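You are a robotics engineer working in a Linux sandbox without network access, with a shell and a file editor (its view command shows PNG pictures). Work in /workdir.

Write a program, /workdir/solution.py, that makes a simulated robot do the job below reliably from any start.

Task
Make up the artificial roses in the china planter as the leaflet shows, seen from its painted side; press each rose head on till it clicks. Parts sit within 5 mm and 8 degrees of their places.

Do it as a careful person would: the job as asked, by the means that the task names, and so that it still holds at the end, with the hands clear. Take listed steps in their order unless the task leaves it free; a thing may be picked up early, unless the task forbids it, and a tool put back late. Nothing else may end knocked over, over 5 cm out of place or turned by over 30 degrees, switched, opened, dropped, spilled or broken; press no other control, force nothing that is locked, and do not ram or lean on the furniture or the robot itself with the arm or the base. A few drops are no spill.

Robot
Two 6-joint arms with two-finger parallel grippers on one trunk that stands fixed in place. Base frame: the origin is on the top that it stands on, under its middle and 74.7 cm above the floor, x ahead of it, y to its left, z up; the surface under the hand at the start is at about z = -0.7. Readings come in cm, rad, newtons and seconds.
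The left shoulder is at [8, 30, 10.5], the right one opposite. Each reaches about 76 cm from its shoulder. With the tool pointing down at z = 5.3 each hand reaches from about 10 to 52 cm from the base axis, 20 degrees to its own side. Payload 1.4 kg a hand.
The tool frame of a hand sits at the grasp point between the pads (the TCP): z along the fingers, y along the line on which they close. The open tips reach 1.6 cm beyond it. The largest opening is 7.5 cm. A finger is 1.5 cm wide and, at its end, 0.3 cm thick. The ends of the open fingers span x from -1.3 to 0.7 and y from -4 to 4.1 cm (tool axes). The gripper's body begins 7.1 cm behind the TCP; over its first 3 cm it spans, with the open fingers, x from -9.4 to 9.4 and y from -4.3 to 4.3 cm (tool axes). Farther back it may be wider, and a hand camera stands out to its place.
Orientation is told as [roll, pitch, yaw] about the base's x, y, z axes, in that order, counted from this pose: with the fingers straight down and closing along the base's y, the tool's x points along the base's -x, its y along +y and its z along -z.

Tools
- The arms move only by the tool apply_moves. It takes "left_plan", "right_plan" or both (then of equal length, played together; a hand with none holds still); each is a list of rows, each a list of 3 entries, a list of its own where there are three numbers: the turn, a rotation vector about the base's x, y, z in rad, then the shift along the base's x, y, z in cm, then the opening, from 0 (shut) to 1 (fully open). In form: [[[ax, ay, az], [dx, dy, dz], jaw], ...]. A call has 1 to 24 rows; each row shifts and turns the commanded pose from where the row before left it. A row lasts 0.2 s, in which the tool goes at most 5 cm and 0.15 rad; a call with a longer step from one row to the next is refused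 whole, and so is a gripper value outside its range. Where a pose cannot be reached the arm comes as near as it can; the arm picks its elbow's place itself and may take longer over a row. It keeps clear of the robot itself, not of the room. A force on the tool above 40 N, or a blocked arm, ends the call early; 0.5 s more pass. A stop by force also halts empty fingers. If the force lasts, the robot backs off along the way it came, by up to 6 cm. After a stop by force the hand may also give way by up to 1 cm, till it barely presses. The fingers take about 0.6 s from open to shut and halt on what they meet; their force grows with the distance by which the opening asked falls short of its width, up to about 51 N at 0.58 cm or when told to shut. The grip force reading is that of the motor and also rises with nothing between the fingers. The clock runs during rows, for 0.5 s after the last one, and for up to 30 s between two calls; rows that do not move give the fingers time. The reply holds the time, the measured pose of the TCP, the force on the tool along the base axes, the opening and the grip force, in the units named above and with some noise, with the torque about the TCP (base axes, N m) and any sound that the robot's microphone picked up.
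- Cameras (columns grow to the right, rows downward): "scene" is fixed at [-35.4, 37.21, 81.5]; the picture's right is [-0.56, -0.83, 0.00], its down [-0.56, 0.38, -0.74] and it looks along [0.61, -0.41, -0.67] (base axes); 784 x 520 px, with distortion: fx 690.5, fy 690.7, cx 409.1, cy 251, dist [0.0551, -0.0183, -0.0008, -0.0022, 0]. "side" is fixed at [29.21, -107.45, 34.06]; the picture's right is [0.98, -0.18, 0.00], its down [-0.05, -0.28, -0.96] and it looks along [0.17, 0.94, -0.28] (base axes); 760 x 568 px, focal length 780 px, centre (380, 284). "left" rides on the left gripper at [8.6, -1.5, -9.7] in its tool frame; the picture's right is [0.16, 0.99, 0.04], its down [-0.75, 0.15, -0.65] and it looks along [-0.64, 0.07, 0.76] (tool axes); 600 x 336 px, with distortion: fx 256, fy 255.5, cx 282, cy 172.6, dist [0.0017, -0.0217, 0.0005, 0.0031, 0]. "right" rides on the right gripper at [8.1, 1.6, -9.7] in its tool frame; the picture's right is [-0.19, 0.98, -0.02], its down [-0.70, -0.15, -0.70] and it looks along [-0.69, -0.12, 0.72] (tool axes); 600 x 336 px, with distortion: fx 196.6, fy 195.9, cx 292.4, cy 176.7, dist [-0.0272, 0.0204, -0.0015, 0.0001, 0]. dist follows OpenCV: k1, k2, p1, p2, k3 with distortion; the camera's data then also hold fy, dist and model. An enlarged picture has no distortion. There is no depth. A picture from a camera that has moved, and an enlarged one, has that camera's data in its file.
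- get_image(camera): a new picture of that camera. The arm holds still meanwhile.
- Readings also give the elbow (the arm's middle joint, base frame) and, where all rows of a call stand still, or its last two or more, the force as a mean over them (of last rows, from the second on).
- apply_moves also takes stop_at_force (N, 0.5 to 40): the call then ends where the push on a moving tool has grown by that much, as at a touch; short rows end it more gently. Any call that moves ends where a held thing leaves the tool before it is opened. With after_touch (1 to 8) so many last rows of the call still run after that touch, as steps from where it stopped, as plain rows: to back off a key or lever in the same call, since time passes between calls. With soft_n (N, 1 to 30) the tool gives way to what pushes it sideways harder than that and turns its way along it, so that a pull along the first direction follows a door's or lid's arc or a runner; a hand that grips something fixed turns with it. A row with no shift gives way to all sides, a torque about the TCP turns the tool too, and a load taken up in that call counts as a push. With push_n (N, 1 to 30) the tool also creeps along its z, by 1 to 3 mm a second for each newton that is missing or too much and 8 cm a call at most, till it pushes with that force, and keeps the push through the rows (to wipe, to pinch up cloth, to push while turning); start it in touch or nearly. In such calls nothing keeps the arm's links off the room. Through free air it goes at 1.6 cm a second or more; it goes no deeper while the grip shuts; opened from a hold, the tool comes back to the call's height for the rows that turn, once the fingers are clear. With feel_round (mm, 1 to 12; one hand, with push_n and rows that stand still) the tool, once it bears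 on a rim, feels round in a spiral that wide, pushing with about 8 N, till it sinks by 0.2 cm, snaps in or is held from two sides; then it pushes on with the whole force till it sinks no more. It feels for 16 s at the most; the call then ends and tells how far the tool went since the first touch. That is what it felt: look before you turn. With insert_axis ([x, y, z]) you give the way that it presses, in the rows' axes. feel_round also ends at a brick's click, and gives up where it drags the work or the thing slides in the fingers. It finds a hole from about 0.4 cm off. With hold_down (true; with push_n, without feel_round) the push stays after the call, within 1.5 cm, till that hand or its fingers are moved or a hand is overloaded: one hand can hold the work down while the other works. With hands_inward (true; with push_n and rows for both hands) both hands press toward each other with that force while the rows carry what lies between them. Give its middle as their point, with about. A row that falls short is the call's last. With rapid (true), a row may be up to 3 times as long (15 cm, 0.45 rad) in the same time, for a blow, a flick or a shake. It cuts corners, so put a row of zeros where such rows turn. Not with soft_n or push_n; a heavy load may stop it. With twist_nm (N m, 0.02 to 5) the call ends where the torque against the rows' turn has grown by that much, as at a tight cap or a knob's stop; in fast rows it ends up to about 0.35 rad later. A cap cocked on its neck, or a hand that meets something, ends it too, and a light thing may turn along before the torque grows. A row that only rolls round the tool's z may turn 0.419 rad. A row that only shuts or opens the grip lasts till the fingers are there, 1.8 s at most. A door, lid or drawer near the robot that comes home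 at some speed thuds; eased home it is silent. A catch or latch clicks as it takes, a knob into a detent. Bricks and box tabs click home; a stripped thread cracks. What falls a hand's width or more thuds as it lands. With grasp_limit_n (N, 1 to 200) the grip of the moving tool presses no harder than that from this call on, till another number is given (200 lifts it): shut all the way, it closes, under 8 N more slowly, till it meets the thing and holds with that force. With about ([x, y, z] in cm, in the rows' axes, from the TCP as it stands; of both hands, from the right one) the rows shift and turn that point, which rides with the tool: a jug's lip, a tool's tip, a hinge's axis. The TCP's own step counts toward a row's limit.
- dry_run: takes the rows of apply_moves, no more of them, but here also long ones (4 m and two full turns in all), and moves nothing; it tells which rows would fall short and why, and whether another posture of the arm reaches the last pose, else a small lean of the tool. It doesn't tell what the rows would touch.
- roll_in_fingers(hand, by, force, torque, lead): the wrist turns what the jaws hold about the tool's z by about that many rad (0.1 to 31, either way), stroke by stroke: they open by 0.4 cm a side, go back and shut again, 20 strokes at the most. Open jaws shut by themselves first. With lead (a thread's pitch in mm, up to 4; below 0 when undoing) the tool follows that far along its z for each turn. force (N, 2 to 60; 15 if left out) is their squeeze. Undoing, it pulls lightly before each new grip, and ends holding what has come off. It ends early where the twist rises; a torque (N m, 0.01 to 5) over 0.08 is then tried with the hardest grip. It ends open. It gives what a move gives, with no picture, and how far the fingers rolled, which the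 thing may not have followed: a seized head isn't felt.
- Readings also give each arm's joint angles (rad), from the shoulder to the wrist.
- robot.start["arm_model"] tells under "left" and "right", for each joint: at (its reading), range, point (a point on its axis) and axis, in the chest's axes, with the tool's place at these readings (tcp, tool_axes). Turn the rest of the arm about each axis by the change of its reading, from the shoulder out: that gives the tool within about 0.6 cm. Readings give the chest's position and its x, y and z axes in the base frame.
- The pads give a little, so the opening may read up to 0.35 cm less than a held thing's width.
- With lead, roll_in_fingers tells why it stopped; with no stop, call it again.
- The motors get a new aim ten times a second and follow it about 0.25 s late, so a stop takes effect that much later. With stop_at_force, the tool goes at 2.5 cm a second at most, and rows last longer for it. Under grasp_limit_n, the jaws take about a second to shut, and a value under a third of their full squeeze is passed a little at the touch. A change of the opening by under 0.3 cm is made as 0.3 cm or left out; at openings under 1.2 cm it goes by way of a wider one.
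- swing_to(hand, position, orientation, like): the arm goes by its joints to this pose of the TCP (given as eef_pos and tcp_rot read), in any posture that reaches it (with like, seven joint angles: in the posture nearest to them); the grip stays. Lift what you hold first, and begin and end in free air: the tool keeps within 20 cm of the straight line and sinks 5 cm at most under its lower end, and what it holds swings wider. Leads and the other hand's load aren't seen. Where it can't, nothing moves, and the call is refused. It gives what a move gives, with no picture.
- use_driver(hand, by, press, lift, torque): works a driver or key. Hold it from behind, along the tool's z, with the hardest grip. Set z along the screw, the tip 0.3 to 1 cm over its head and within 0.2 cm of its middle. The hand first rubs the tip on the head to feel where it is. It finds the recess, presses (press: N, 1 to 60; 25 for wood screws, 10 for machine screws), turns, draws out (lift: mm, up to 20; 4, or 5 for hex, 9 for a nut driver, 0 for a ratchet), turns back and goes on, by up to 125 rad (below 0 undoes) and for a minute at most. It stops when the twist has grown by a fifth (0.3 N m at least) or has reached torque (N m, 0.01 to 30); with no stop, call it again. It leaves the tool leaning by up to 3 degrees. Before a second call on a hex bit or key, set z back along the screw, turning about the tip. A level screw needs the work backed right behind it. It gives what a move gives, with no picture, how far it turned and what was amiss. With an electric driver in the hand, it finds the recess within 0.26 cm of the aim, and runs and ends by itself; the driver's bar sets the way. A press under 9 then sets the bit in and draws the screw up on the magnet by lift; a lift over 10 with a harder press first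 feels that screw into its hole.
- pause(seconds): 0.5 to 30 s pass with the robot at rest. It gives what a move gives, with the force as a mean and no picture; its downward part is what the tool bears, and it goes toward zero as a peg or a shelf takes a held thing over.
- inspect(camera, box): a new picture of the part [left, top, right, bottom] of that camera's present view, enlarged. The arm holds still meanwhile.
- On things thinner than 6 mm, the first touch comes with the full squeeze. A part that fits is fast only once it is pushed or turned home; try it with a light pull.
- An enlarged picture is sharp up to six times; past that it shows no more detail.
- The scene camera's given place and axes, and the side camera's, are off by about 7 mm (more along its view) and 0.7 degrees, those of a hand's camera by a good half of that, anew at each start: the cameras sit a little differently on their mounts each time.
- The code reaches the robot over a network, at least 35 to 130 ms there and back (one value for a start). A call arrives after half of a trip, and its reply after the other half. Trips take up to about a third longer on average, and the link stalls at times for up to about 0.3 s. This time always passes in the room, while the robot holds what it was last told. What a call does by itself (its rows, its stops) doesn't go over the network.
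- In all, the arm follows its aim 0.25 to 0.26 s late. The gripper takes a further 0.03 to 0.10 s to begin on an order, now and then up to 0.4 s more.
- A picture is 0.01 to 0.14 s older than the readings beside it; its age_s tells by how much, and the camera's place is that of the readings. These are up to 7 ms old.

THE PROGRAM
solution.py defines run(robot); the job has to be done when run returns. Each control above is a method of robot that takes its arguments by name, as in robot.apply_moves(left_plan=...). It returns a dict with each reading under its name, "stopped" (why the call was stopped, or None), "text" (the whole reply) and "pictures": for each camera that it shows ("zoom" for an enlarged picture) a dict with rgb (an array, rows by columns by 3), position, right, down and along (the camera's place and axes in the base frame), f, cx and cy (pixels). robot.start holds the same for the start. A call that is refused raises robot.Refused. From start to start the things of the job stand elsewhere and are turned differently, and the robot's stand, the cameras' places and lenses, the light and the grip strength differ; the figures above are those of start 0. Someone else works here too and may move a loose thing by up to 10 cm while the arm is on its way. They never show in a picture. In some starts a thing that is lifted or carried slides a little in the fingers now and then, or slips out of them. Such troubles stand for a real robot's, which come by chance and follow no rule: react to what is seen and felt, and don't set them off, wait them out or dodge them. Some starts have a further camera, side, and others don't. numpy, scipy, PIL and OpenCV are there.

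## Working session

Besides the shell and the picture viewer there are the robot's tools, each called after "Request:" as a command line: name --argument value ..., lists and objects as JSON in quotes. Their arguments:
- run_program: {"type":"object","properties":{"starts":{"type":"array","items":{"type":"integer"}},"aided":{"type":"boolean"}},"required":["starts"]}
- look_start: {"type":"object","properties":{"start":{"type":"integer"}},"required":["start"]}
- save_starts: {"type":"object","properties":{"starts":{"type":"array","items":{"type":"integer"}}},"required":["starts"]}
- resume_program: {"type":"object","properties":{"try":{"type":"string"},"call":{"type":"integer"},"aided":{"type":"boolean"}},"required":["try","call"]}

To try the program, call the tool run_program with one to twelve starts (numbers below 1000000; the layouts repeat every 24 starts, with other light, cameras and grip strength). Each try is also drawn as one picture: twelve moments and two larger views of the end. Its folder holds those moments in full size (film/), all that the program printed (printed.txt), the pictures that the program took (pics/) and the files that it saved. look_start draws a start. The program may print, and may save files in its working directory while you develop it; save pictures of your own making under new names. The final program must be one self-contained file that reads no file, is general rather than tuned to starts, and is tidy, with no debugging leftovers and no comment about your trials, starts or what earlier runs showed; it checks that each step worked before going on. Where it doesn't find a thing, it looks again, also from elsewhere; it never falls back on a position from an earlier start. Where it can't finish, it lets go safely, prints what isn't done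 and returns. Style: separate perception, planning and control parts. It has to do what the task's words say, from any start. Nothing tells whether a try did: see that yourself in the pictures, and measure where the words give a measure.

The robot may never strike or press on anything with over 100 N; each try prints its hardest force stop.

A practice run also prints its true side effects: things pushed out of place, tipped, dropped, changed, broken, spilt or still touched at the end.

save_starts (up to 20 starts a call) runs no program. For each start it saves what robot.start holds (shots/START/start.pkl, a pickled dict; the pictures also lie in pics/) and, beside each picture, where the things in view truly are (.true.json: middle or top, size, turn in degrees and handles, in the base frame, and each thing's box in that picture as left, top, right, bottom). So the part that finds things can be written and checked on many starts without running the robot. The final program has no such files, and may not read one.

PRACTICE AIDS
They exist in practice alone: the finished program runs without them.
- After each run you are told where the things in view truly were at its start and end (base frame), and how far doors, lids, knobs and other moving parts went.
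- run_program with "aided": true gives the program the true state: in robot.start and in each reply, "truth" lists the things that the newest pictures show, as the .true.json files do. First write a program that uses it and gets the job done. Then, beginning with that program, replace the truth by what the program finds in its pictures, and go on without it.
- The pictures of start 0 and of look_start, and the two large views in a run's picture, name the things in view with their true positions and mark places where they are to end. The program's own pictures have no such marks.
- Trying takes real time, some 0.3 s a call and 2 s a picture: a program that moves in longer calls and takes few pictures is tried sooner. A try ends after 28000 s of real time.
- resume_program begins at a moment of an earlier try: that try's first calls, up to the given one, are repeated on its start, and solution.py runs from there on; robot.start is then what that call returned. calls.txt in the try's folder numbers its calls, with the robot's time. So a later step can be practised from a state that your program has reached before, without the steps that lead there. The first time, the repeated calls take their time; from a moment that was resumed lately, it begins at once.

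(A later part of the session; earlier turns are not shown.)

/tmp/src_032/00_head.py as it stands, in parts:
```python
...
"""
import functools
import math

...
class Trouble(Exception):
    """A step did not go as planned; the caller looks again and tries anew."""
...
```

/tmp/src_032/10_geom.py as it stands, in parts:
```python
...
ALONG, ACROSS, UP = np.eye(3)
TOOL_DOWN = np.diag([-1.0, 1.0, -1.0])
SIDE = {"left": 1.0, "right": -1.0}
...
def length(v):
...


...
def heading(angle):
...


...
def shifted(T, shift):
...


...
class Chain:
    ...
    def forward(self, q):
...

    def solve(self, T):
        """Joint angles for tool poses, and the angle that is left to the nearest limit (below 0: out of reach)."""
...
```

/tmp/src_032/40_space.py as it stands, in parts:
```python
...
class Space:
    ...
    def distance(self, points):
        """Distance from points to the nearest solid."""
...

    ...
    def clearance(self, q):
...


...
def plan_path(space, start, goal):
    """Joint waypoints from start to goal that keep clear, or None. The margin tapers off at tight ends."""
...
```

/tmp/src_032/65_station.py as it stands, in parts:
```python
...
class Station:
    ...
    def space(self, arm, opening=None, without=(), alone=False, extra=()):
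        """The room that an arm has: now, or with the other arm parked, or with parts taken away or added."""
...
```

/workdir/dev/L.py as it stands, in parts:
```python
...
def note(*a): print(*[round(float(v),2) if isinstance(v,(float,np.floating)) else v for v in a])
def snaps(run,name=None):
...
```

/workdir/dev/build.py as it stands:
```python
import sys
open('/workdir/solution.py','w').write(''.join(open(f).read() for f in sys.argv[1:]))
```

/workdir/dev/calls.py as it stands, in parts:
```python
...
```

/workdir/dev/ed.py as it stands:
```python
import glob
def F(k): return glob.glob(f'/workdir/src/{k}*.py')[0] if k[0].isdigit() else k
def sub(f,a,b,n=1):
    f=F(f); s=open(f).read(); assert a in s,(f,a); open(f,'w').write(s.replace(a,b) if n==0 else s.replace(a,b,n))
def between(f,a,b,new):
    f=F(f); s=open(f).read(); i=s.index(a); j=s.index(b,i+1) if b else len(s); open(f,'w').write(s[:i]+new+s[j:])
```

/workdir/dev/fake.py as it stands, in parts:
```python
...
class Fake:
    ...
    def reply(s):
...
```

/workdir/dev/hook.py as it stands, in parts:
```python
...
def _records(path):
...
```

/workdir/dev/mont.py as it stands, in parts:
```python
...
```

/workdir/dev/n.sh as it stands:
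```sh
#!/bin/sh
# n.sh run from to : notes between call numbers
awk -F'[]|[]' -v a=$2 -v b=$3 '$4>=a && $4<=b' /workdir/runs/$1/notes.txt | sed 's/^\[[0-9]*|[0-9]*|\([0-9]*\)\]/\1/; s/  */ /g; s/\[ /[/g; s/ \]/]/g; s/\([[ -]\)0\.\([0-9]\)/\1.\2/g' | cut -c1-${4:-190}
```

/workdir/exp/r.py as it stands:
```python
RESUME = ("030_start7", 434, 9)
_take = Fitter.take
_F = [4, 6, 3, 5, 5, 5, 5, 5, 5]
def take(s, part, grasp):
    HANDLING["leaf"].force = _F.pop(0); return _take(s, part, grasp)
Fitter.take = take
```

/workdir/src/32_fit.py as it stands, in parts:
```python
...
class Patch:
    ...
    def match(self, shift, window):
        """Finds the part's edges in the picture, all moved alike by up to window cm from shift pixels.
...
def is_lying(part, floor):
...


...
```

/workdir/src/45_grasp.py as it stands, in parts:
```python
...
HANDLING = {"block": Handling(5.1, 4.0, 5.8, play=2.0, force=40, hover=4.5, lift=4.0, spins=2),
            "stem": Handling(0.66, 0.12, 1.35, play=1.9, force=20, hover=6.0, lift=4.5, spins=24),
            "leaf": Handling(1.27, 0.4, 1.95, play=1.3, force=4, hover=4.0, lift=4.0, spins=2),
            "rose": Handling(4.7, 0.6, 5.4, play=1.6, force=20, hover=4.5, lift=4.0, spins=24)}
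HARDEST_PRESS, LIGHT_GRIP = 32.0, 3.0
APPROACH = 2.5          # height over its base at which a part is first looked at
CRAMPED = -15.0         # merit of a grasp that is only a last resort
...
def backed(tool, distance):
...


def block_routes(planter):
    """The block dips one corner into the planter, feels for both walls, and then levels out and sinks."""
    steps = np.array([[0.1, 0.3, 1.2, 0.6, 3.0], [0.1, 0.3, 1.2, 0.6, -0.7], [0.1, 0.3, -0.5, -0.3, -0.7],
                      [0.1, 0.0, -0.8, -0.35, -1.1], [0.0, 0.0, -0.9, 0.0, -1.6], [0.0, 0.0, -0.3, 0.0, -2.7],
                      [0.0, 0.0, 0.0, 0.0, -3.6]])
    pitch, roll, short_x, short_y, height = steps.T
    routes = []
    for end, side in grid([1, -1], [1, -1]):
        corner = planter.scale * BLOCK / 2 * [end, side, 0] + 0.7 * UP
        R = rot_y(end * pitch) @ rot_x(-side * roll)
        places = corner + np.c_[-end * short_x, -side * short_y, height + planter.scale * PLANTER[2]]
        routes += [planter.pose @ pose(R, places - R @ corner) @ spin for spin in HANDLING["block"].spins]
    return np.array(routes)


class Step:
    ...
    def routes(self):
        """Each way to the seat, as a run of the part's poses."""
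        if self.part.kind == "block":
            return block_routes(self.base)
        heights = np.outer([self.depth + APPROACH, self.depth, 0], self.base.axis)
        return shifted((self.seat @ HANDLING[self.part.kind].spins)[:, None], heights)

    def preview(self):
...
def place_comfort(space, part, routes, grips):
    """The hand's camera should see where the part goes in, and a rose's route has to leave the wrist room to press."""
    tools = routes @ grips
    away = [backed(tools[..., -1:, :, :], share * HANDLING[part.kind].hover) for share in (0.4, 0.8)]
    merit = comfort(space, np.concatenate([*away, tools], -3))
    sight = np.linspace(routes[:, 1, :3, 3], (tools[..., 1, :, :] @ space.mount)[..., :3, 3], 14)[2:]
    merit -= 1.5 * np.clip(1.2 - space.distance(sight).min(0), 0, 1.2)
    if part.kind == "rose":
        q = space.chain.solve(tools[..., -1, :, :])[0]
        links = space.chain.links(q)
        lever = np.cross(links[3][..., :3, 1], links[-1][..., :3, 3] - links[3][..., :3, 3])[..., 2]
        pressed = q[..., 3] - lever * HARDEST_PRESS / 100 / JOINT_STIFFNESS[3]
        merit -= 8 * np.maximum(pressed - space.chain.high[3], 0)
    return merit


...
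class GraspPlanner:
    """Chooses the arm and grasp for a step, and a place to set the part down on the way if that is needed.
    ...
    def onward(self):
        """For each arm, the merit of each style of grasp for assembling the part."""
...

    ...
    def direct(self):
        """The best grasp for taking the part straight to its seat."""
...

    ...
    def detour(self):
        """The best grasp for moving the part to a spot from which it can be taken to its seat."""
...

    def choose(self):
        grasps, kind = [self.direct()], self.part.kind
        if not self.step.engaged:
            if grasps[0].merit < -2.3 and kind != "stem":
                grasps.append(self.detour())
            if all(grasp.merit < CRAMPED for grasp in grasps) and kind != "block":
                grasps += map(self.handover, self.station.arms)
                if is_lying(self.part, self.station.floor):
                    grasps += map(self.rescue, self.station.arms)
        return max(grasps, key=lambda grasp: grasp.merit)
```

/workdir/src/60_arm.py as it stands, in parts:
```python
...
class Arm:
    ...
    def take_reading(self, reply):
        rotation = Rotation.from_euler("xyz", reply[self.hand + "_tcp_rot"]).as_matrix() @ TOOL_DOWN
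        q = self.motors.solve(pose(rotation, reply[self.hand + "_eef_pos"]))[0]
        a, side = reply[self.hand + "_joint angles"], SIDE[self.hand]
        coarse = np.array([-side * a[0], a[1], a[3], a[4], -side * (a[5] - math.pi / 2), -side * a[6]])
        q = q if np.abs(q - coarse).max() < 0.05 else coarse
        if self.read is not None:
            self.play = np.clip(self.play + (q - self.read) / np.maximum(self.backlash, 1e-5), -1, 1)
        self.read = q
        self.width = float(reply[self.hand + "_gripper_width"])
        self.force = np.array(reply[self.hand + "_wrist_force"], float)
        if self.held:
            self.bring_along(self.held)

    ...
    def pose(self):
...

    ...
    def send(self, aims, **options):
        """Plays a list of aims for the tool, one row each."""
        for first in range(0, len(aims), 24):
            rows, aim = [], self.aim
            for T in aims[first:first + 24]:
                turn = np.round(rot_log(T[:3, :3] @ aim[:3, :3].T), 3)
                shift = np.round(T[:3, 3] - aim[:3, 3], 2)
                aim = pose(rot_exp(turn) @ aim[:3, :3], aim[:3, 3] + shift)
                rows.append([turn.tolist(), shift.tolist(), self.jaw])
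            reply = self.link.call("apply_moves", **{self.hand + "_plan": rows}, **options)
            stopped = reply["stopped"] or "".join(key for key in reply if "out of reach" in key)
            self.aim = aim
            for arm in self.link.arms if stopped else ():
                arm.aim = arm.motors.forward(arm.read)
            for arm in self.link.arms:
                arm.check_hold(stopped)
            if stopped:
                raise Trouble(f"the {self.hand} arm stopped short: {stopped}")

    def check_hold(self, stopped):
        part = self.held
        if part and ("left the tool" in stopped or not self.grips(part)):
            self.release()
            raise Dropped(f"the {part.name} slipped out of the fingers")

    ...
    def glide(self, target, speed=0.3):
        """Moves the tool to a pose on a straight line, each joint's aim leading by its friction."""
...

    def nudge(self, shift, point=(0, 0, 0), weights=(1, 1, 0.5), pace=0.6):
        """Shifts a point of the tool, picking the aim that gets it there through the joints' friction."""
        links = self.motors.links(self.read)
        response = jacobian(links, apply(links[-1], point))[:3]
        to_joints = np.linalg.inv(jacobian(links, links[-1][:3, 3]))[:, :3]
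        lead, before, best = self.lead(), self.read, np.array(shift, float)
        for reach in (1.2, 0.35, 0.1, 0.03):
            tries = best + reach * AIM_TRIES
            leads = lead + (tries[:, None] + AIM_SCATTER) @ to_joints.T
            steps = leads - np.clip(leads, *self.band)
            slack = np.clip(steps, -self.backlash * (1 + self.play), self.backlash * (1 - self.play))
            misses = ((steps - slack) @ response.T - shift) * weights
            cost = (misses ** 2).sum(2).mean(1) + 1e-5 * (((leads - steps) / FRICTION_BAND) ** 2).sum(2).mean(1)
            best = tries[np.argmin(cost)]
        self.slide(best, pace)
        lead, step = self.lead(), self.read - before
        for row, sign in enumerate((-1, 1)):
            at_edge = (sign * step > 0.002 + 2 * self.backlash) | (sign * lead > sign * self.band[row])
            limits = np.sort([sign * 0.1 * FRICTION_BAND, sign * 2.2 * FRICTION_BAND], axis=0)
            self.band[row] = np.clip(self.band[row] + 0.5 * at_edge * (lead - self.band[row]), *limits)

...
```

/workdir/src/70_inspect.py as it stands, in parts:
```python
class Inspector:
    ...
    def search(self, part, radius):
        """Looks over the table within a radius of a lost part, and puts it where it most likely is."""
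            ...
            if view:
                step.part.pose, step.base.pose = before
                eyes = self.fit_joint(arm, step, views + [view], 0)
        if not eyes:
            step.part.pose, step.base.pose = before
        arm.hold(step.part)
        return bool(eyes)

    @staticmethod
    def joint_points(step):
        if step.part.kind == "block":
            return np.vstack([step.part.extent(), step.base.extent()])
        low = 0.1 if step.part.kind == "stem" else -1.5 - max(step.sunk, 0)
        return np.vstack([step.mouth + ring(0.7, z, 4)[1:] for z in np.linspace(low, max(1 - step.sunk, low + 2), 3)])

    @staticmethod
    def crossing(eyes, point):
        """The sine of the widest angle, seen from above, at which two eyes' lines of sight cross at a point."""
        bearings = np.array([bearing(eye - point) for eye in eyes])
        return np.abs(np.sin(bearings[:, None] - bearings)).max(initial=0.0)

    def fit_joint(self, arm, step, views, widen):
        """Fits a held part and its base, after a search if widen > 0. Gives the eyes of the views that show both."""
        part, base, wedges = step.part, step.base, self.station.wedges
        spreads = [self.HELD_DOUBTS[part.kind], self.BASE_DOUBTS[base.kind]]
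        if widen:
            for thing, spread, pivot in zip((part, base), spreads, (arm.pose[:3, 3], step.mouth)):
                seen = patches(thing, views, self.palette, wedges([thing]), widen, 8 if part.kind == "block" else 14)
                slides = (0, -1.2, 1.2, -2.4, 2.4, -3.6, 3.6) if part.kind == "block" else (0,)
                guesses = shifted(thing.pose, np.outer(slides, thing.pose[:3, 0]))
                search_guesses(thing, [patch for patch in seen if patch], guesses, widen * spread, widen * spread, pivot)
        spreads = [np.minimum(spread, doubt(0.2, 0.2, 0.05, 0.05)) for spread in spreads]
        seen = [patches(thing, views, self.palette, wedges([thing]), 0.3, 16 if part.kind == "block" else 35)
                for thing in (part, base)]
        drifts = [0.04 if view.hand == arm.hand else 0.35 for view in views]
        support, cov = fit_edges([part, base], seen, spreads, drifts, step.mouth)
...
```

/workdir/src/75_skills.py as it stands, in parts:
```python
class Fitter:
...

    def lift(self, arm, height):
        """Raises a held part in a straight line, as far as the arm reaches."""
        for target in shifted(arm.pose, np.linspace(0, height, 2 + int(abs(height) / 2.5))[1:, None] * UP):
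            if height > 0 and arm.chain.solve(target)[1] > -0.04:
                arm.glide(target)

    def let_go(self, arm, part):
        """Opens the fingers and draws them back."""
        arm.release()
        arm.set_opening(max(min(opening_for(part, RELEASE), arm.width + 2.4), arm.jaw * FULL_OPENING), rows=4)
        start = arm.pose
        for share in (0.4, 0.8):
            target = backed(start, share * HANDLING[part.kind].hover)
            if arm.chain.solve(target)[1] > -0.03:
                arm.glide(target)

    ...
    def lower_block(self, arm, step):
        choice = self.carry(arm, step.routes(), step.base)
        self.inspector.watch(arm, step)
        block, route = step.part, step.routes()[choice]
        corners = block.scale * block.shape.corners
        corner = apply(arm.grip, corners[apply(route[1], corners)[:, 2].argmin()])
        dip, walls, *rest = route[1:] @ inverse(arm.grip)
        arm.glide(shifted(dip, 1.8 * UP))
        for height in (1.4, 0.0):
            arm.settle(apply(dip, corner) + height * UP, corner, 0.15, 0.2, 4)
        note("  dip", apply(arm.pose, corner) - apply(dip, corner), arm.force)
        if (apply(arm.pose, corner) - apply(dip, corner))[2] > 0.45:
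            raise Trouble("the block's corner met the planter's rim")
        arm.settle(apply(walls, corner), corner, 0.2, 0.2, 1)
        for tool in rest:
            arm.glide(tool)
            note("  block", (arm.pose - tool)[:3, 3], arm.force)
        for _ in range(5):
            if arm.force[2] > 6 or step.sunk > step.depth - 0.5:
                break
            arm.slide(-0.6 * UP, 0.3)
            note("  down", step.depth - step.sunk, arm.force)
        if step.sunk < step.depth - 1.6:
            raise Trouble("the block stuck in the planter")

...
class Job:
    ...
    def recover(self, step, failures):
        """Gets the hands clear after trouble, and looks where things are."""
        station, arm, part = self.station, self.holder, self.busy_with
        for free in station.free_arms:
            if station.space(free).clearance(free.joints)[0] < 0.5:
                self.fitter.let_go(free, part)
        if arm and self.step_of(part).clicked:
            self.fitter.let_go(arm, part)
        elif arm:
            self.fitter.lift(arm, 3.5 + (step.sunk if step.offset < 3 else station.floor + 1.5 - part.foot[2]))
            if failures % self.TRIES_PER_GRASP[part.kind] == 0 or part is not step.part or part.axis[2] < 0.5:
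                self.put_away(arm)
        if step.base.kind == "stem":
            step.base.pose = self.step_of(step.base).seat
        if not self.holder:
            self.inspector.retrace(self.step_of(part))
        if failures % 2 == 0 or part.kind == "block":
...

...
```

```bash
cd /workdir && python3 - <<'E'
import glob,re
for f in sorted(glob.glob('runs/03[023]_start*/notes.txt')):
    L=[l for l in open(f) if re.search(r'\]   block \[',l)][:4]
    print(f[5:17],' '.join('%s/%s'%(re.findall(r'([-\d.]+) *\]',l)[1],re.findall(r'([-\d.]+) *\]',l)[2]) for l in L),end='\n')
E
```

```text
030_start10/ 0.3/-0.1 0.28/-1.7 -0.46/-0.5 0.09/0.2
030_start19/ 0.01/-0.1 0.83/0.9 -0.01/0.1 -0.05/0.
030_start2/n 0.22/-1.5 0.21/-1.4 0.18/0.3 0.26/0.7
030_start22/ 0.26/-1.8 0.17/-0.4 -0.07/-1.1 -0.07/-0.1
030_start3/n -0.01/-1.9 -0.03/0.2 -0.07/-0.8 0./-0.5
030_start4/n -0.01/-0.9 0.03/-1.5 -0.08/-0.4 -0.03/0.4
030_start6/n 0.09/-1.5 0.2/-1.4 0.2/0.7 0.13/0.6
030_start7/n 0.08/-1.4 0.11/-0.8 -0.01/-0.8 0.02/0.6
030_start8/n -0.09/0. 0.07/3.4 0.74/3.3 0.5/1.5
030_start9/n 0.3/-1.1 0.43/-0.7 0.15/0. -0.07/-1.2
032_start100 0.02/-1.2 0.03/-1.3 -0.05/0.1 -0.19/0.6
032_start101 -0.03/-0.6 -0.01/1.3 0.04/0.8 -0.08/-0.3
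032_start103 0.15/-0.1 0.19/-1.8 0.14/0.2 -0.22/-1.
032_start104 -0.09/-1.1 -0.73/0.2 -0.62/-0.6 -0.14/1.9
032_start107 -0.01/-1.7 0./-2.1 0.04/0.1 0.06/0.6
032_start108 0.48/-0.1 1.34/0.2 1.09/1.5 1.49/5.4
032_start109 -0.17/-0.4 0.07/-0.9 0.09/-0.7 -0.11/-0.7
032_start117 0.05/-2.3 -0./-2.1 0.03/0.3 -0.09/0.1
032_start119 0.25/-1.5 0.33/-2.1 0.16/0.2 0.08/-1.2
032_start96/ 0.08/-2. -0.12/-0.2 0.01/-0.6 0.07/0.4
032_start97/ 0.38/-1.6 0.53/-0.8 0.3/0.4 0.18/0.3
032_start99/ -0.03/-1.6 0.01/0. -0.14/0.3 0.03/0.2
033_start120 0.02/-0.7 0.07/-0.3 -0.07/-0.4 0./0.6
033_start121 0.13/-1.5 0.18/-1.4 0.04/-0.4 0.03/-0.2
033_start127 0.16/-1.8 0.19/-0.9 0.01/-0.5 -0.01/-0.1
033_start128 -0.31/-0.7 -0.91/-0.7 -0.58/-0.6 -0./2.5
033_start132 0.31/-2.2 0.6/-1.6 0.2/-0.3 0.16/-0.2
033_start134 0.03/-1.2 0.98/7. 0.22/7.9 1.07/11.8
033_start135 0.13/-2.3 0.41/0.1 -0.07/0.3 0.08/0.1
033_start136 -0.02/-1.5 0.1/-1.8 -0.16/0.7 -0.06/0.8
033_start137 0.16/-0.9 0.31/-0.5 0.02/-0.3 0.01/0.8
033_start138 0.22/-1.3 0.2/-1.7 0.08/-1. -0.01/0.2
033_start140 0.01/-2.2 0.08/-1.3 -0.02/0.1 -0.01/0.2
033_start143 0.31/-1.6 0.44/-0.7 0.12/-0.1 0.1/0.2
```

```bash
cd /workdir && python3 dev/calls.py 033_start140 227 240 long | sed 's/, (\[[0-9. ,-]*\], [-0-9.]*, 0)\]$//' | cut -c1-170; python3 - <<'E'
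exec(open('dev/L.py').read())
out=[]
for run in sorted(glob.glob('runs/03[23]_start*')):
    R={c:(n,k,r) for c,n,k,r in _records(run+'/calls.pkl')}; o=[]
    import re
    kind=None
    for l in open(run+'/notes.txt'):
        if '] take' in l: kind='stem' in l
        if kind and '  grip' in l:
            c=int(re.match(r'\[\d+\|\d+\|(\d+)',l)[1]); h='left' if 'left_plan' in R[c][1] else 'right'
            try: o.append('%.1f/%.1f'%tuple(R[c+j][2][h+'_eef_pos'][2]-R[c][2][h+'_eef_pos'][2] for j in (1,2)))
            except KeyError: pass
    print(run[5:],*o)
E
```

```text
227 None inspe r  None None None None   [([38.4, 16.9, 8.9], -81.0, 2)]
228 384.9 apply r (6, array([ 1.21,  1.38, -0.97]), 0.34) [35.52, 14.55, 17.79] 2.53 0.1 [-1.4, -1.2, -0.8]   [([38.4, 16.9, 8.9], -81.0, 2)]
229 385.9 apply r (2, array([-0.02, -0.41, -0.57]), 0.34) [35.78, 14.57, 17.64] 2.53 0.0 [-0.2, 0.2, 1.7]   [([38.4, 16.9, 8.9], -81.0, 2)]
230 387.6 apply r (6, array([ 0.93,  1.71, -1.19]), 0.34) [36.64, 16.15, 16.51] 2.53 0.0 [-0.8, -1.9, -1.3]   [([38.4, 16.9, 8.9], -81.0, 2)]
231 389.0 apply r (4, array([ 1.19,  1.15, -1.  ]), 0.34) [37.7, 17.24, 15.41] 2.53 0.1 [-2.3, -0.7, -0.2]   [([38.4, 16.9, 8.9], -81.0, 2)]
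232 389.9 apply r (1, array([-0.23,  0.18, -0.17]), 0.34) [37.51, 17.4, 15.27] 2.53 0.1 [1.0, 1.3, -0.6]   [([38.4, 16.9, 8.9], -81.0, 2)]
233 390.6 apply r (1, array([-0.13, -0.29,  0.45]), 0.34) [37.62, 17.29, 15.29] 2.53 0.0 [0.1, -0.1, -0.8]   [([38.4, 16.9, 8.9], -81.0, 2)]
234 393.4 apply r (5, array([0., 0., 0.]), 0.0) [37.72, 17.35, 15.38] 0.41 23.3 [-0.8, -1.2, -0.4]   [([38.3, 16.6, 8.9], -81.0, 4)]
235 395.0 apply r (5, array([0.08, 0.01, 2.22]), 0.0) [37.62, 17.17, 15.5] 0.42 23.6 [0.4, -2.1, -4.9]   [([38.3, 16.4, 9.0], -82.0, 5)]
236 396.9 apply r (7, array([0.01, 0.  , 2.17]), 0.0) [37.7, 17.07, 15.57] 0.42 23.1 [0.5, 0.8, -6.8]   [([38.3, 16.3, 9.0], -82.0, 5)]
237 399.8 apply r (21, array([  3.38, -36.88,   4.54]), 0.0) [39.34, 16.35, 16.32] 0.43 17.9 [-1.9, -0.9, 0.4] stopped in row 12 (right hand): the force on the tool passe
238 401.4 apply r (5, array([-0.05,  0.02,  1.77]), 0.0) [39.23, 16.23, 17.87] 0.43 17.5 [-1.5, -0.8, -1.7]   [([39.4, 16.3, 11.1], -90.0, 5)]
239 403.0 apply r (5, array([ 0.05, -0.02,  1.47]), 0.0) [39.41, 15.9, 19.62] 0.42 17.7 [-1.5, -2.0, -1.3]   [([39.7, 16.0, 12.9], -88.0, 4)]
240 407.4 apply r (19, array([  1.73, -35.86,   4.73]), 0.0) [42.1, -19.77, 23.96] 0.42 17.2 [0.4, 1.0, 0.9]   [([42.3, -20.1, 17.7], -135.0, 4)]
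032_start100 2.1/4.4 2.1/4.2 2.2/4.3 2.0/4.3 2.2/4.3
032_start101 2.0/4.7 2.3/4.5 2.3/4.6 1.9/4.4 2.3/4.6
032_start103 2.1/4.5 1.9/4.0 2.0/4.4 1.8/4.1 1.8/4.0
032_start104 2.3/4.7 2.5/4.6 2.5/4.6 2.1/4.4 2.4/4.6
032_start107 1.9/4.4 2.0/3.9 1.8/4.5 1.8/4.4 1.9/4.7
032_start108 2.1/4.4 2.4/4.4 2.0/4.6 1.9/5.1 1.9/4.3
032_start109 2.2/4.4 2.2/4.3 2.2/4.4 2.0/4.3 2.1/4.4
032_start117 1.7/4.1 1.8/4.2 1.6/4.1 2.3/4.5 2.2/4.8
032_start119 2.0/4.2 2.1/4.4 1.9/4.4 2.0/4.0 1.9/4.1
032_start96 2.0/4.3 2.1/4.3 2.3/4.7 1.9/4.2 2.5/4.7
032_start97 0.2/0.1 2.0/3.9 1.5/4.0 2.0/4.1 1.7/4.6 1.8/4.0
032_start99 2.3/4.7 1.8/4.1 1.9/4.6 1.9/4.2 2.4/4.7
033_start120 2.0/4.2 2.0/4.2 1.6/4.0 2.0/4.1 2.3/4.5
033_start121 2.0/4.1 2.0/4.7 2.0/4.2 1.4/3.7 2.0/4.4
033_start127 2.1/4.4 1.8/4.2 2.0/4.4 1.8/4.2 1.8/4.2
033_start128 2.2/4.8 2.4/4.7 2.1/4.6 1.7/4.1 2.2/4.5
033_start132 2.3/4.5 1.2/3.4 2.1/4.2 1.1/3.5 2.0/4.2
033_start134 2.0/4.4 2.1/4.4 2.1/4.4 1.9/4.3 1.8/4.2
033_start135 1.9/4.3 2.0/4.4 1.9/4.6 1.9/4.3 2.2/4.7
033_start136 2.2/4.5 2.2/4.5 2.2/4.4 2.0/4.4 1.9/4.4
033_start137 1.8/4.1 1.7/4.0 1.5/3.8 1.8/4.0 1.7/3.8
033_start138 2.0/4.5 2.2/4.7 1.9/4.5 1.6/3.7 2.1/4.4
033_start140 0.1/0.2 1.8/3.9
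033_start143 2.1/4.4 2.2/4.5 2.0/4.3 2.1/4.2 1.9/4.2
```

```bash
cd /workdir && cat src/00_head.py && cat > /tmp/e.py <<'E'
exec(open('/workdir/dev/ed.py').read())
sub('00','import functools\n','import contextlib\nimport functools\n')
between('60','            stopped = reply["stopped"] or','    def check_hold','''            self.aim, stopped = aim, reply["stopped"] or ""
            if stopped or any("out of reach" in key for key in reply):
                for arm in self.link.arms:
                    arm.reset_aim()
                if not stopped and length((self.aim - aim)[:3, 3]) > 1.5:
                    stopped = "out of reach"
            for arm in self.link.arms:
                arm.check_hold(stopped)
            if stopped:
                raise Trouble(f"the {self.hand} arm stopped short: {stopped}")

    def reset_aim(self):
        """Aims the arm at where it is, since after a stop the robot's aim is not known."""
        self.aim = self.motors.forward(self.read)
        with contextlib.suppress(Trouble):
            self.link.call("swing_to", hand=self.hand, **self.posture)

''')
sub('60','''        rotation = Rotation.from_euler("xyz", reply[self.hand + "_tcp_rot"]).as_matrix() @ TOOL_DOWN
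        q = self.motors.solve(pose(rotation, reply[self.hand + "_eef_pos"]))[0]
        a, side = reply[self.hand + "_joint angles"], SIDE[self.hand]
''','''        position, orientation, a = (reply[f"{self.hand}_{name}"] for name in ("eef_pos", "tcp_rot", "joint angles"))
        self.posture, side = {"position": position, "orientation": orientation, "like": a}, SIDE[self.hand]
        q = self.motors.solve(pose(Rotation.from_euler("xyz", orientation).as_matrix() @ TOOL_DOWN, position))[0]
''')
sub('60','''    def nudge(self''','''    def wiggle(self, radius):
        """Runs the aim once round a level circle, which frees a part that has jammed."""
        circle = heading(np.linspace(0, 2.5 * math.pi, 14)) * np.r_[0.5, np.ones(12), 0.5][:, None]
        self.send([*shifted(self.aim, radius * circle), self.aim])

    def nudge(self''')
between('75','    def lift(','    def let_go','''    @staticmethod
    def work(arm, target, slack, radii):
        """Glides up or down to a pose, and wiggles if the hand gets stuck. Tells whether it got there."""
        arm.glide(target)
        for radius in radii:
            if abs((arm.pose - target)[2, 3]) > slack:
                note("  wiggle", (arm.pose - target)[:3, 3], arm.force)
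                arm.wiggle(radius)
        return abs((arm.pose - target)[2, 3]) < slack

    def lift(self, arm, height):
        """Raises a held part in a straight line, as far as the arm reaches. One that stays stuck is let go."""
        part = arm.held
        for target in shifted(arm.pose, np.linspace(0, height, 2 + int(abs(height) / 2.5))[1:, None] * UP):
            if height > 0 and arm.chain.solve(target)[1] > -0.04 and not self.work(arm, target, 1.3, (1.2, 1.8)):
                arm.reset_aim()
                self.let_go(arm, part)
                raise Trouble(f"the {part.name} did not come up")

''')
sub('75','''            arm.glide(tool)
            note("  block"''','''            self.work(arm, tool, 0.7, (0.7, 1.0))
            note("  block"''')
sub('45','[0.0, 0.0, -0.3, 0.0, -2.7]','[0.0, 0.0, -0.6, 0.0, -2.7]')
# routes with a low approach
sub('45','APPROACH = 2.5          # height over its base at which a part is first looked at','APPROACHES = 2.5, 1.1   # heights over its base at which a part is first looked at: as a rule, and at long reach')
sub('45','''        heights = np.outer([self.depth + APPROACH, self.depth, 0], self.base.axis)
        return shifted((self.seat @ HANDLING[self.part.kind].spins)[:, None], heights)
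''','''        seats = (self.seat @ HANDLING[self.part.kind].spins)[:, None]
        return np.vstack([shifted(seats, np.outer([self.depth + over, self.depth, 0], self.base.axis))
                          for over in APPROACHES])
''')
sub('45','''    merit -= 1.5 * np.clip(1.2 - space.distance(sight).min(0), 0, 1.2)
''','''    merit -= 1.5 * np.clip(1.2 - space.distance(sight).min(0), 0, 1.2)
    merit -= routes[0, 0, 2, 3] - routes[:, 0, 2, 3]
''')
between('45','    def choose(self):',None,'''    def choose(self):
        """The best way to go on. Moving the part first can only help as far as picking it up is what is hard."""
        grasps, kind = [self.direct()], self.part.kind
        placing = max(merit.max() for merit in self.onward.values())
        if not self.step.engaged:
            if grasps[0].merit < min(placing - 1.2, -2.3) and kind != "stem":
                grasps.append(self.detour())
            if all(grasp.merit < placing + CRAMPED for grasp in grasps) and kind != "block":
                ways = [self.handover, self.rescue] if is_lying(self.part, self.station.floor) else [self.handover]
                for grasp in [way(arm) for way in ways for arm in self.station.arms]:
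                    grasp.merit += placing
                    grasps.append(grasp)
        return max(grasps, key=lambda grasp: grasp.merit)
''')
sub('75','''        for free in station.free_arms:
''','''        for each in station.arms:
            each.reset_aim()
        for free in station.free_arms:
''')
E
python3 /tmp/e.py && dev/b.sh && cat > /tmp/a.py <<'E'
exec(open('dev/L.py').read())
for call in (545,576,681):
    c,n,ld=[s for s in snaps('033_start132','fetch') if s[0]==call][0]
    job,step=ld(); st=job.station; t=time.time(); P=GraspPlanner(st,step); g=P.choose()
    print(call,g.merit,g.arm.hand,g.spot is None,P.direct().merit,[m.max() for m in P.onward.values()],time.time()-t)
for s in job.steps[-5:]: P=GraspPlanner(st,s); print([m.max().round(1) for m in P.onward.values()],P.direct().merit)
E
python3 /tmp/a.py;  dev/n.sh 033_start128 196 260 170 | grep -v guess | cut -c1-150; dev/n.sh 033_start128 615 921 150 | grep -E "take|TROUB|grip|skip|!!|press"
```

```text
"""Makes up the rose planter kit: block, stems, leaves and rose heads, in the leaflet's order.

Both arms are calibrated on the leaflet, which also gives the order of the colours. The hand
cameras then survey the table. Each part is fitted by one hand while the other one watches.
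"""
import functools
import math

import cv2
import numpy as np
from scipy import ndimage
from scipy.optimize import least_squares, linear_sum_assignment
from scipy.sparse.csgraph import dijkstra
from scipy.spatial import ConvexHull
from scipy.spatial.distance import cdist
from scipy.spatial.transform import Rotation

RANDOM = np.random.default_rng(1)


class Trouble(Exception):
    """A step did not go as planned; the caller looks again and tries anew."""


class Dropped(Trouble):
    """A part has slipped out of the fingers."""
545 -4.035300850056373 left False -inf [np.float64(-2.588708330964898), np.float64(-2.407309090971332)] 1.2837860584259033
576 -3.0531560742029464 right True -3.0531560742029464 [np.float64(-2.5887102211352797), np.float64(-2.4073137359583066)] 0.12128591537475586
681 -3.7284400477226396 right True -3.7284400477226396 [np.float64(-2.5887094436203606), np.float64(-2.4073116520777478)] 1.3537447452545166
[np.float64(-2.5), np.float64(-0.9)] -1.2223638110247708
[np.float64(-0.4), np.float64(-1.8)] -3.2199218201004154
[np.float64(-1.4), np.float64(-1.0)] -2.3876309073753976
[np.float64(-0.4), np.float64(-1.6)] -0.7504312807929074
[np.float64(-0.9), np.float64(-1.1)] -2.453490231877758
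204 grip [.07 .01 -.1] 4.78 [-.8 -.4 .9]
206 !! apply_moves stopped in row 5 (right hand): the held thing left the tool; the commanded pose is now the measured one None
206 TROUBLE the block slipped out of the fingers
213 place block .62 [.47 .48] .57 [23.94 21.98 1.48] [-.09 .35 .93]
235 block [.85, .68, .66] [1.62, 1.19, 1.16]
239 place block 1.96 [.98 .96] .76 [23.5 22.83 -1.19] [0. .01 1.]
243 place planter 1.97 [.85 .81] .95 [28.88 5.19 -.94] [0. 0. 1.]
243 take block -1.02 right tilt .55 [0. 0. 5.41] [23.5 22.83 -1.19] None
248 place block 1.67 [.98] .91 [23.53 22.77 -1.24] [.01 .02 1.]
248 confirm [.04 -.07 .03]
257 grip [.05 .12 .03] 4.76 [-1. -1.6 0.]
259 carry -.26 [.95 .27 1.84 .46 -.09 -.1]
620 take leaf -3.03 left tilt .7 [-.07 -.58 2.28] [25.25 26.8 -.71] [26.22 26.58 -.99]
632 grip [-.15 -.11 .09] .0 [0. .8 2.3]
632 TROUBLE the fingers missed the leaf
639 take leaf -1.01 left tilt .5 [-.4 .17 1.96] [25.04 26.22 -1.26] None
648 grip [-.11 -.03 -.08] .78 [.5 -.4 -.2]
682 take yellow rose -.89 left tilt .6 [-.07 .27 2.42] [18.17 -20.99 .4] None
694 grip [.04 -.05 .02] 3.31 [-.3 1.3 -.2]
699 skipped no free way for the right arm
715 press 4.0 .83 .13 [.7 -.8 1.5] 
716 !! apply_moves None snap
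716 press 7.5 1.07 .3 [1.5 .6 7.] snap
725 take blue rose -.88 right tilt .6 [-.07 -.27 2.42] [-1.17 -10.68 -.71] None
726 TROUBLE no free way for the right arm
731 take blue rose -1.13 right tilt .6 [-.07 -.27 2.42] [-.72 -10.71 -.69] None
741 grip [-.04 -.01 -.02] 3.33 [-2.1 .8 1.5]
768 press 4.0 .87 .28 [.6 .9 3.2] 
769 press 7.5 1.01 .2 [-1.3 .5 8.3] 
770 press 11.0 1.11 .17 [.2 0. 11.5] 
771 !! apply_moves None snap
771 press 14.5 1.23 .14 [-1. -.7 15.1] snap
780 take red rose -1.07 right tilt .6 [-.07 -.27 2.42] [44.22 6.3 -1.04] None
788 grip [.02 -0. .02] 3.31 [-2.4 -2.6 -.7]
806 press 4.0 .85 .2 [.6 .7 3.3] 
807 !! apply_moves None snap
807 press 7.5 1.09 .12 [-.1 .8 6.] snap
819 take pink rose -1.03 right tilt .6 [-.2 -.2 2.42] [41.12 -24.61 -.46] None
827 grip [-.06 -.03 -.06] 3.33 [.3 0. 1.3]
847 press 4.0 .9 .3 [.7 1.3 1.9] 
848 !! apply_moves None snap
848 press 7.5 1.13 .35 [.6 .3 8.7] snap
860 TROUBLE no hand can get at the white rose
864 take white rose -1.66 right tilt .6 [-.27 -.07 2.42] [35.04 -7.87 -.6] None
873 grip [.05 -.04 -.12] 3.33 [-1.5 -.1 -.4]
892 press 4.0 .85 .03 [.3 -.8 1.6] 
893 press 7.5 .98 .08 [.6 1.8 8.5] 
894 !! apply_moves None snap
894 press 11.0 1.15 .07 [.7 .3 11.5] snap
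```

```bash
cd /workdir && sed -n '/^def plan_path/,/^def postures_facing/p' src/40_space.py; cat > /tmp/a.py <<'E'
exec(open('dev/L.py').read())
S=snaps('033_start128','fetch')
for call in (860,864):
    job,step=[s for s in S if s[0]==call][0][2](); P=GraspPlanner(job.station,step); g=P.choose(); print(step.part.foot,step.part.axis,g.merit,[m.max() for m in P.onward.values()],step.mouth,step.base.axis)
job,step=[s for s in S if s[0]==725][0][2](); st=job.station; g=GraspPlanner(st,step).choose(); arm=g.arm
q=arm.chain.solve(backed(step.part.pose@g.tool,4.5))[0]; sp=st.space(arm,None,(),True)
print(arm.joints,q,sp.clearance(arm.joints),sp.clearance(q),[None if p is None else len(p) for p in (plan_path(sp,arm.joints,q) for _ in range(8))])
E
python3 /tmp/a.py
```

```text
def plan_path(space, start, goal):
    """Joint waypoints from start to goal that keep clear, or None. The margin tapers off at tight ends."""
    ends = np.array([start, goal])
    tools, tight = space.chain.forward(ends), np.minimum(space.clearance(ends), TRAVEL_MARGIN)

    def fits(q):
        away = np.stack([travel(q, start), travel(q, goal)], 1)
        needed = np.minimum((tight - 0.25 + 0.13 * np.maximum(away - 2, 0)).min(1), TRAVEL_MARGIN)
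        return (space.clearance(q) >= needed) & (space.chain.is_usual(q, -0.05) | (away.min(1) < 5))

    def passes(a, b):
        q = np.linspace(a, b, 3 + int(travel(a, b) / 1.5))
        return fits(q[2::5]).all() and fits(q).all()

    if passes(start, goal):
        return [goal]
    nodes, verdicts = ends, {}
    for count in (12, 40, 120):
        shifts = RANDOM.normal([0, 0, 7], [5, 5, 5], (count, 2, 3)) * RANDOM.uniform(0.3, 1.5, (count, 2, 1))
        raised = space.chain.solve(shifted(tools, shifts))[0].reshape(-1, 6)
        between = start + RANDOM.uniform(-0.1, 1.1, (2 * count, 1)) * (goal - start)
        between += RANDOM.normal([0, -0.45, 0, 0, 0, 0], [0.15, 0.35, 0.3, 0.3, 0.2, 0.2], between.shape)
        fresh = np.clip(np.vstack([raised, between]), space.chain.low + 0.1, space.chain.high - 0.06)
        fresh = fresh[space.chain.is_usual(fresh, 0.05)]
        nodes = np.vstack([nodes, fresh[fits(fresh)]])
        costs = travel(nodes[:, None], nodes[None]) + 10.0
        for (i, j), good in verdicts.items():
            costs[i, j] = costs[j, i] = costs[i, j] * good
        for _ in range(150):
            before, route = dijkstra(costs, indices=0, return_predecessors=True)[1], [1]
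            if before[1] < 0:
                break
            while route[0] != 0:
                route.insert(0, before[route[0]])
            for i, j in zip(route, route[1:]):
                if (i, j) not in verdicts:
                    verdicts[i, j] = passes(nodes[i], nodes[j])
                if not verdicts[i, j]:
                    costs[i, j] = costs[j, i] = 0
                    break
            else:
                return list(nodes[route[1:]])
    return None


def postures_facing(arm, eyes, points, opening, share=1.0, sway=0.45):
[36.36 -7.71  2.  ] [-0.9   0.32 -0.3 ] -inf [np.float64(-0.5087374545472891), np.float64(-0.2950811024083358)] [28.98  5.24 17.21] [ 0. -0.  1.]
[35.04 -7.87 -0.6 ] [-0.12  0.06  0.99] -1.6573911267033061 [np.float64(-0.5228459225333831), np.float64(-0.31049230455098314)] [28.91  5.47 17.24] [0.   0.01 1.  ]
[ 1.29  0.24  1.91 -0.04 -0.02  0.26] [ 2.23 -0.63  2.58  0.83  0.47  0.88] [5.42] [1.77] [None, 3, None, 4, 3, None, 4, None]
```

```bash
cd /workdir && python3 - <<'E'
exec(open('/workdir/dev/ed.py').read())
sub('40','for count in (12, 40, 120):','for count in (12, 40, 120, 240):')
sub('40','for _ in range(150):','for _ in range(100 + 2 * count):')
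E
python3 /tmp/a.py | tail -1; echo 'RESUME = ("033_start134", 193, 1)' > exp/r.py; python3 - <<'E'
exec(open('/workdir/dev/L.py').read())
print([(c,n) for c,n,_ in snaps('033_start134','take_step')][:2],[(c,n) for c,n,_ in snaps('033_start140','take_step')][:3])
E
```

```text
[ 1.29  0.24  1.91 -0.04 -0.02  0.26] [ 2.23 -0.63  2.58  0.83  0.47  0.88] [5.42] [1.77] [None, 3, None, None, None, 4, None, None]
[(192, 'take_step'), (412, 'take_step')] [(187, 'take_step'), (222, 'take_step'), (803, 'take_step')]
```

```bash
cd /workdir && ls && wc -l src/*.py && cat dev/b.sh && cat exp/r.py && dev/b.sh && wc solution.py
```

```text
__pycache__
dev
exp
pics
runs
shots
solution.py
src
src_bak1
src_bak2
src_old
start0
    27 src/00_head.py
   189 src/10_geom.py
    63 src/12_body.py
   175 src/15_kit.py
    76 src/20_view.py
   203 src/25_leaflet.py
    81 src/30_colour.py
   261 src/32_fit.py
   161 src/34_survey.py
   215 src/40_space.py
   386 src/45_grasp.py
   247 src/60_arm.py
   210 src/65_station.py
   223 src/70_inspect.py
   394 src/75_skills.py
  2911 total
#!/bin/sh
cd /workdir; python3 dev/build.py src/*.py dev/hook.py "$@" && python3 -m py_compile solution.py
RESUME = ("033_start134", 193, 1)
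  2995  18125 154194 solution.py
```

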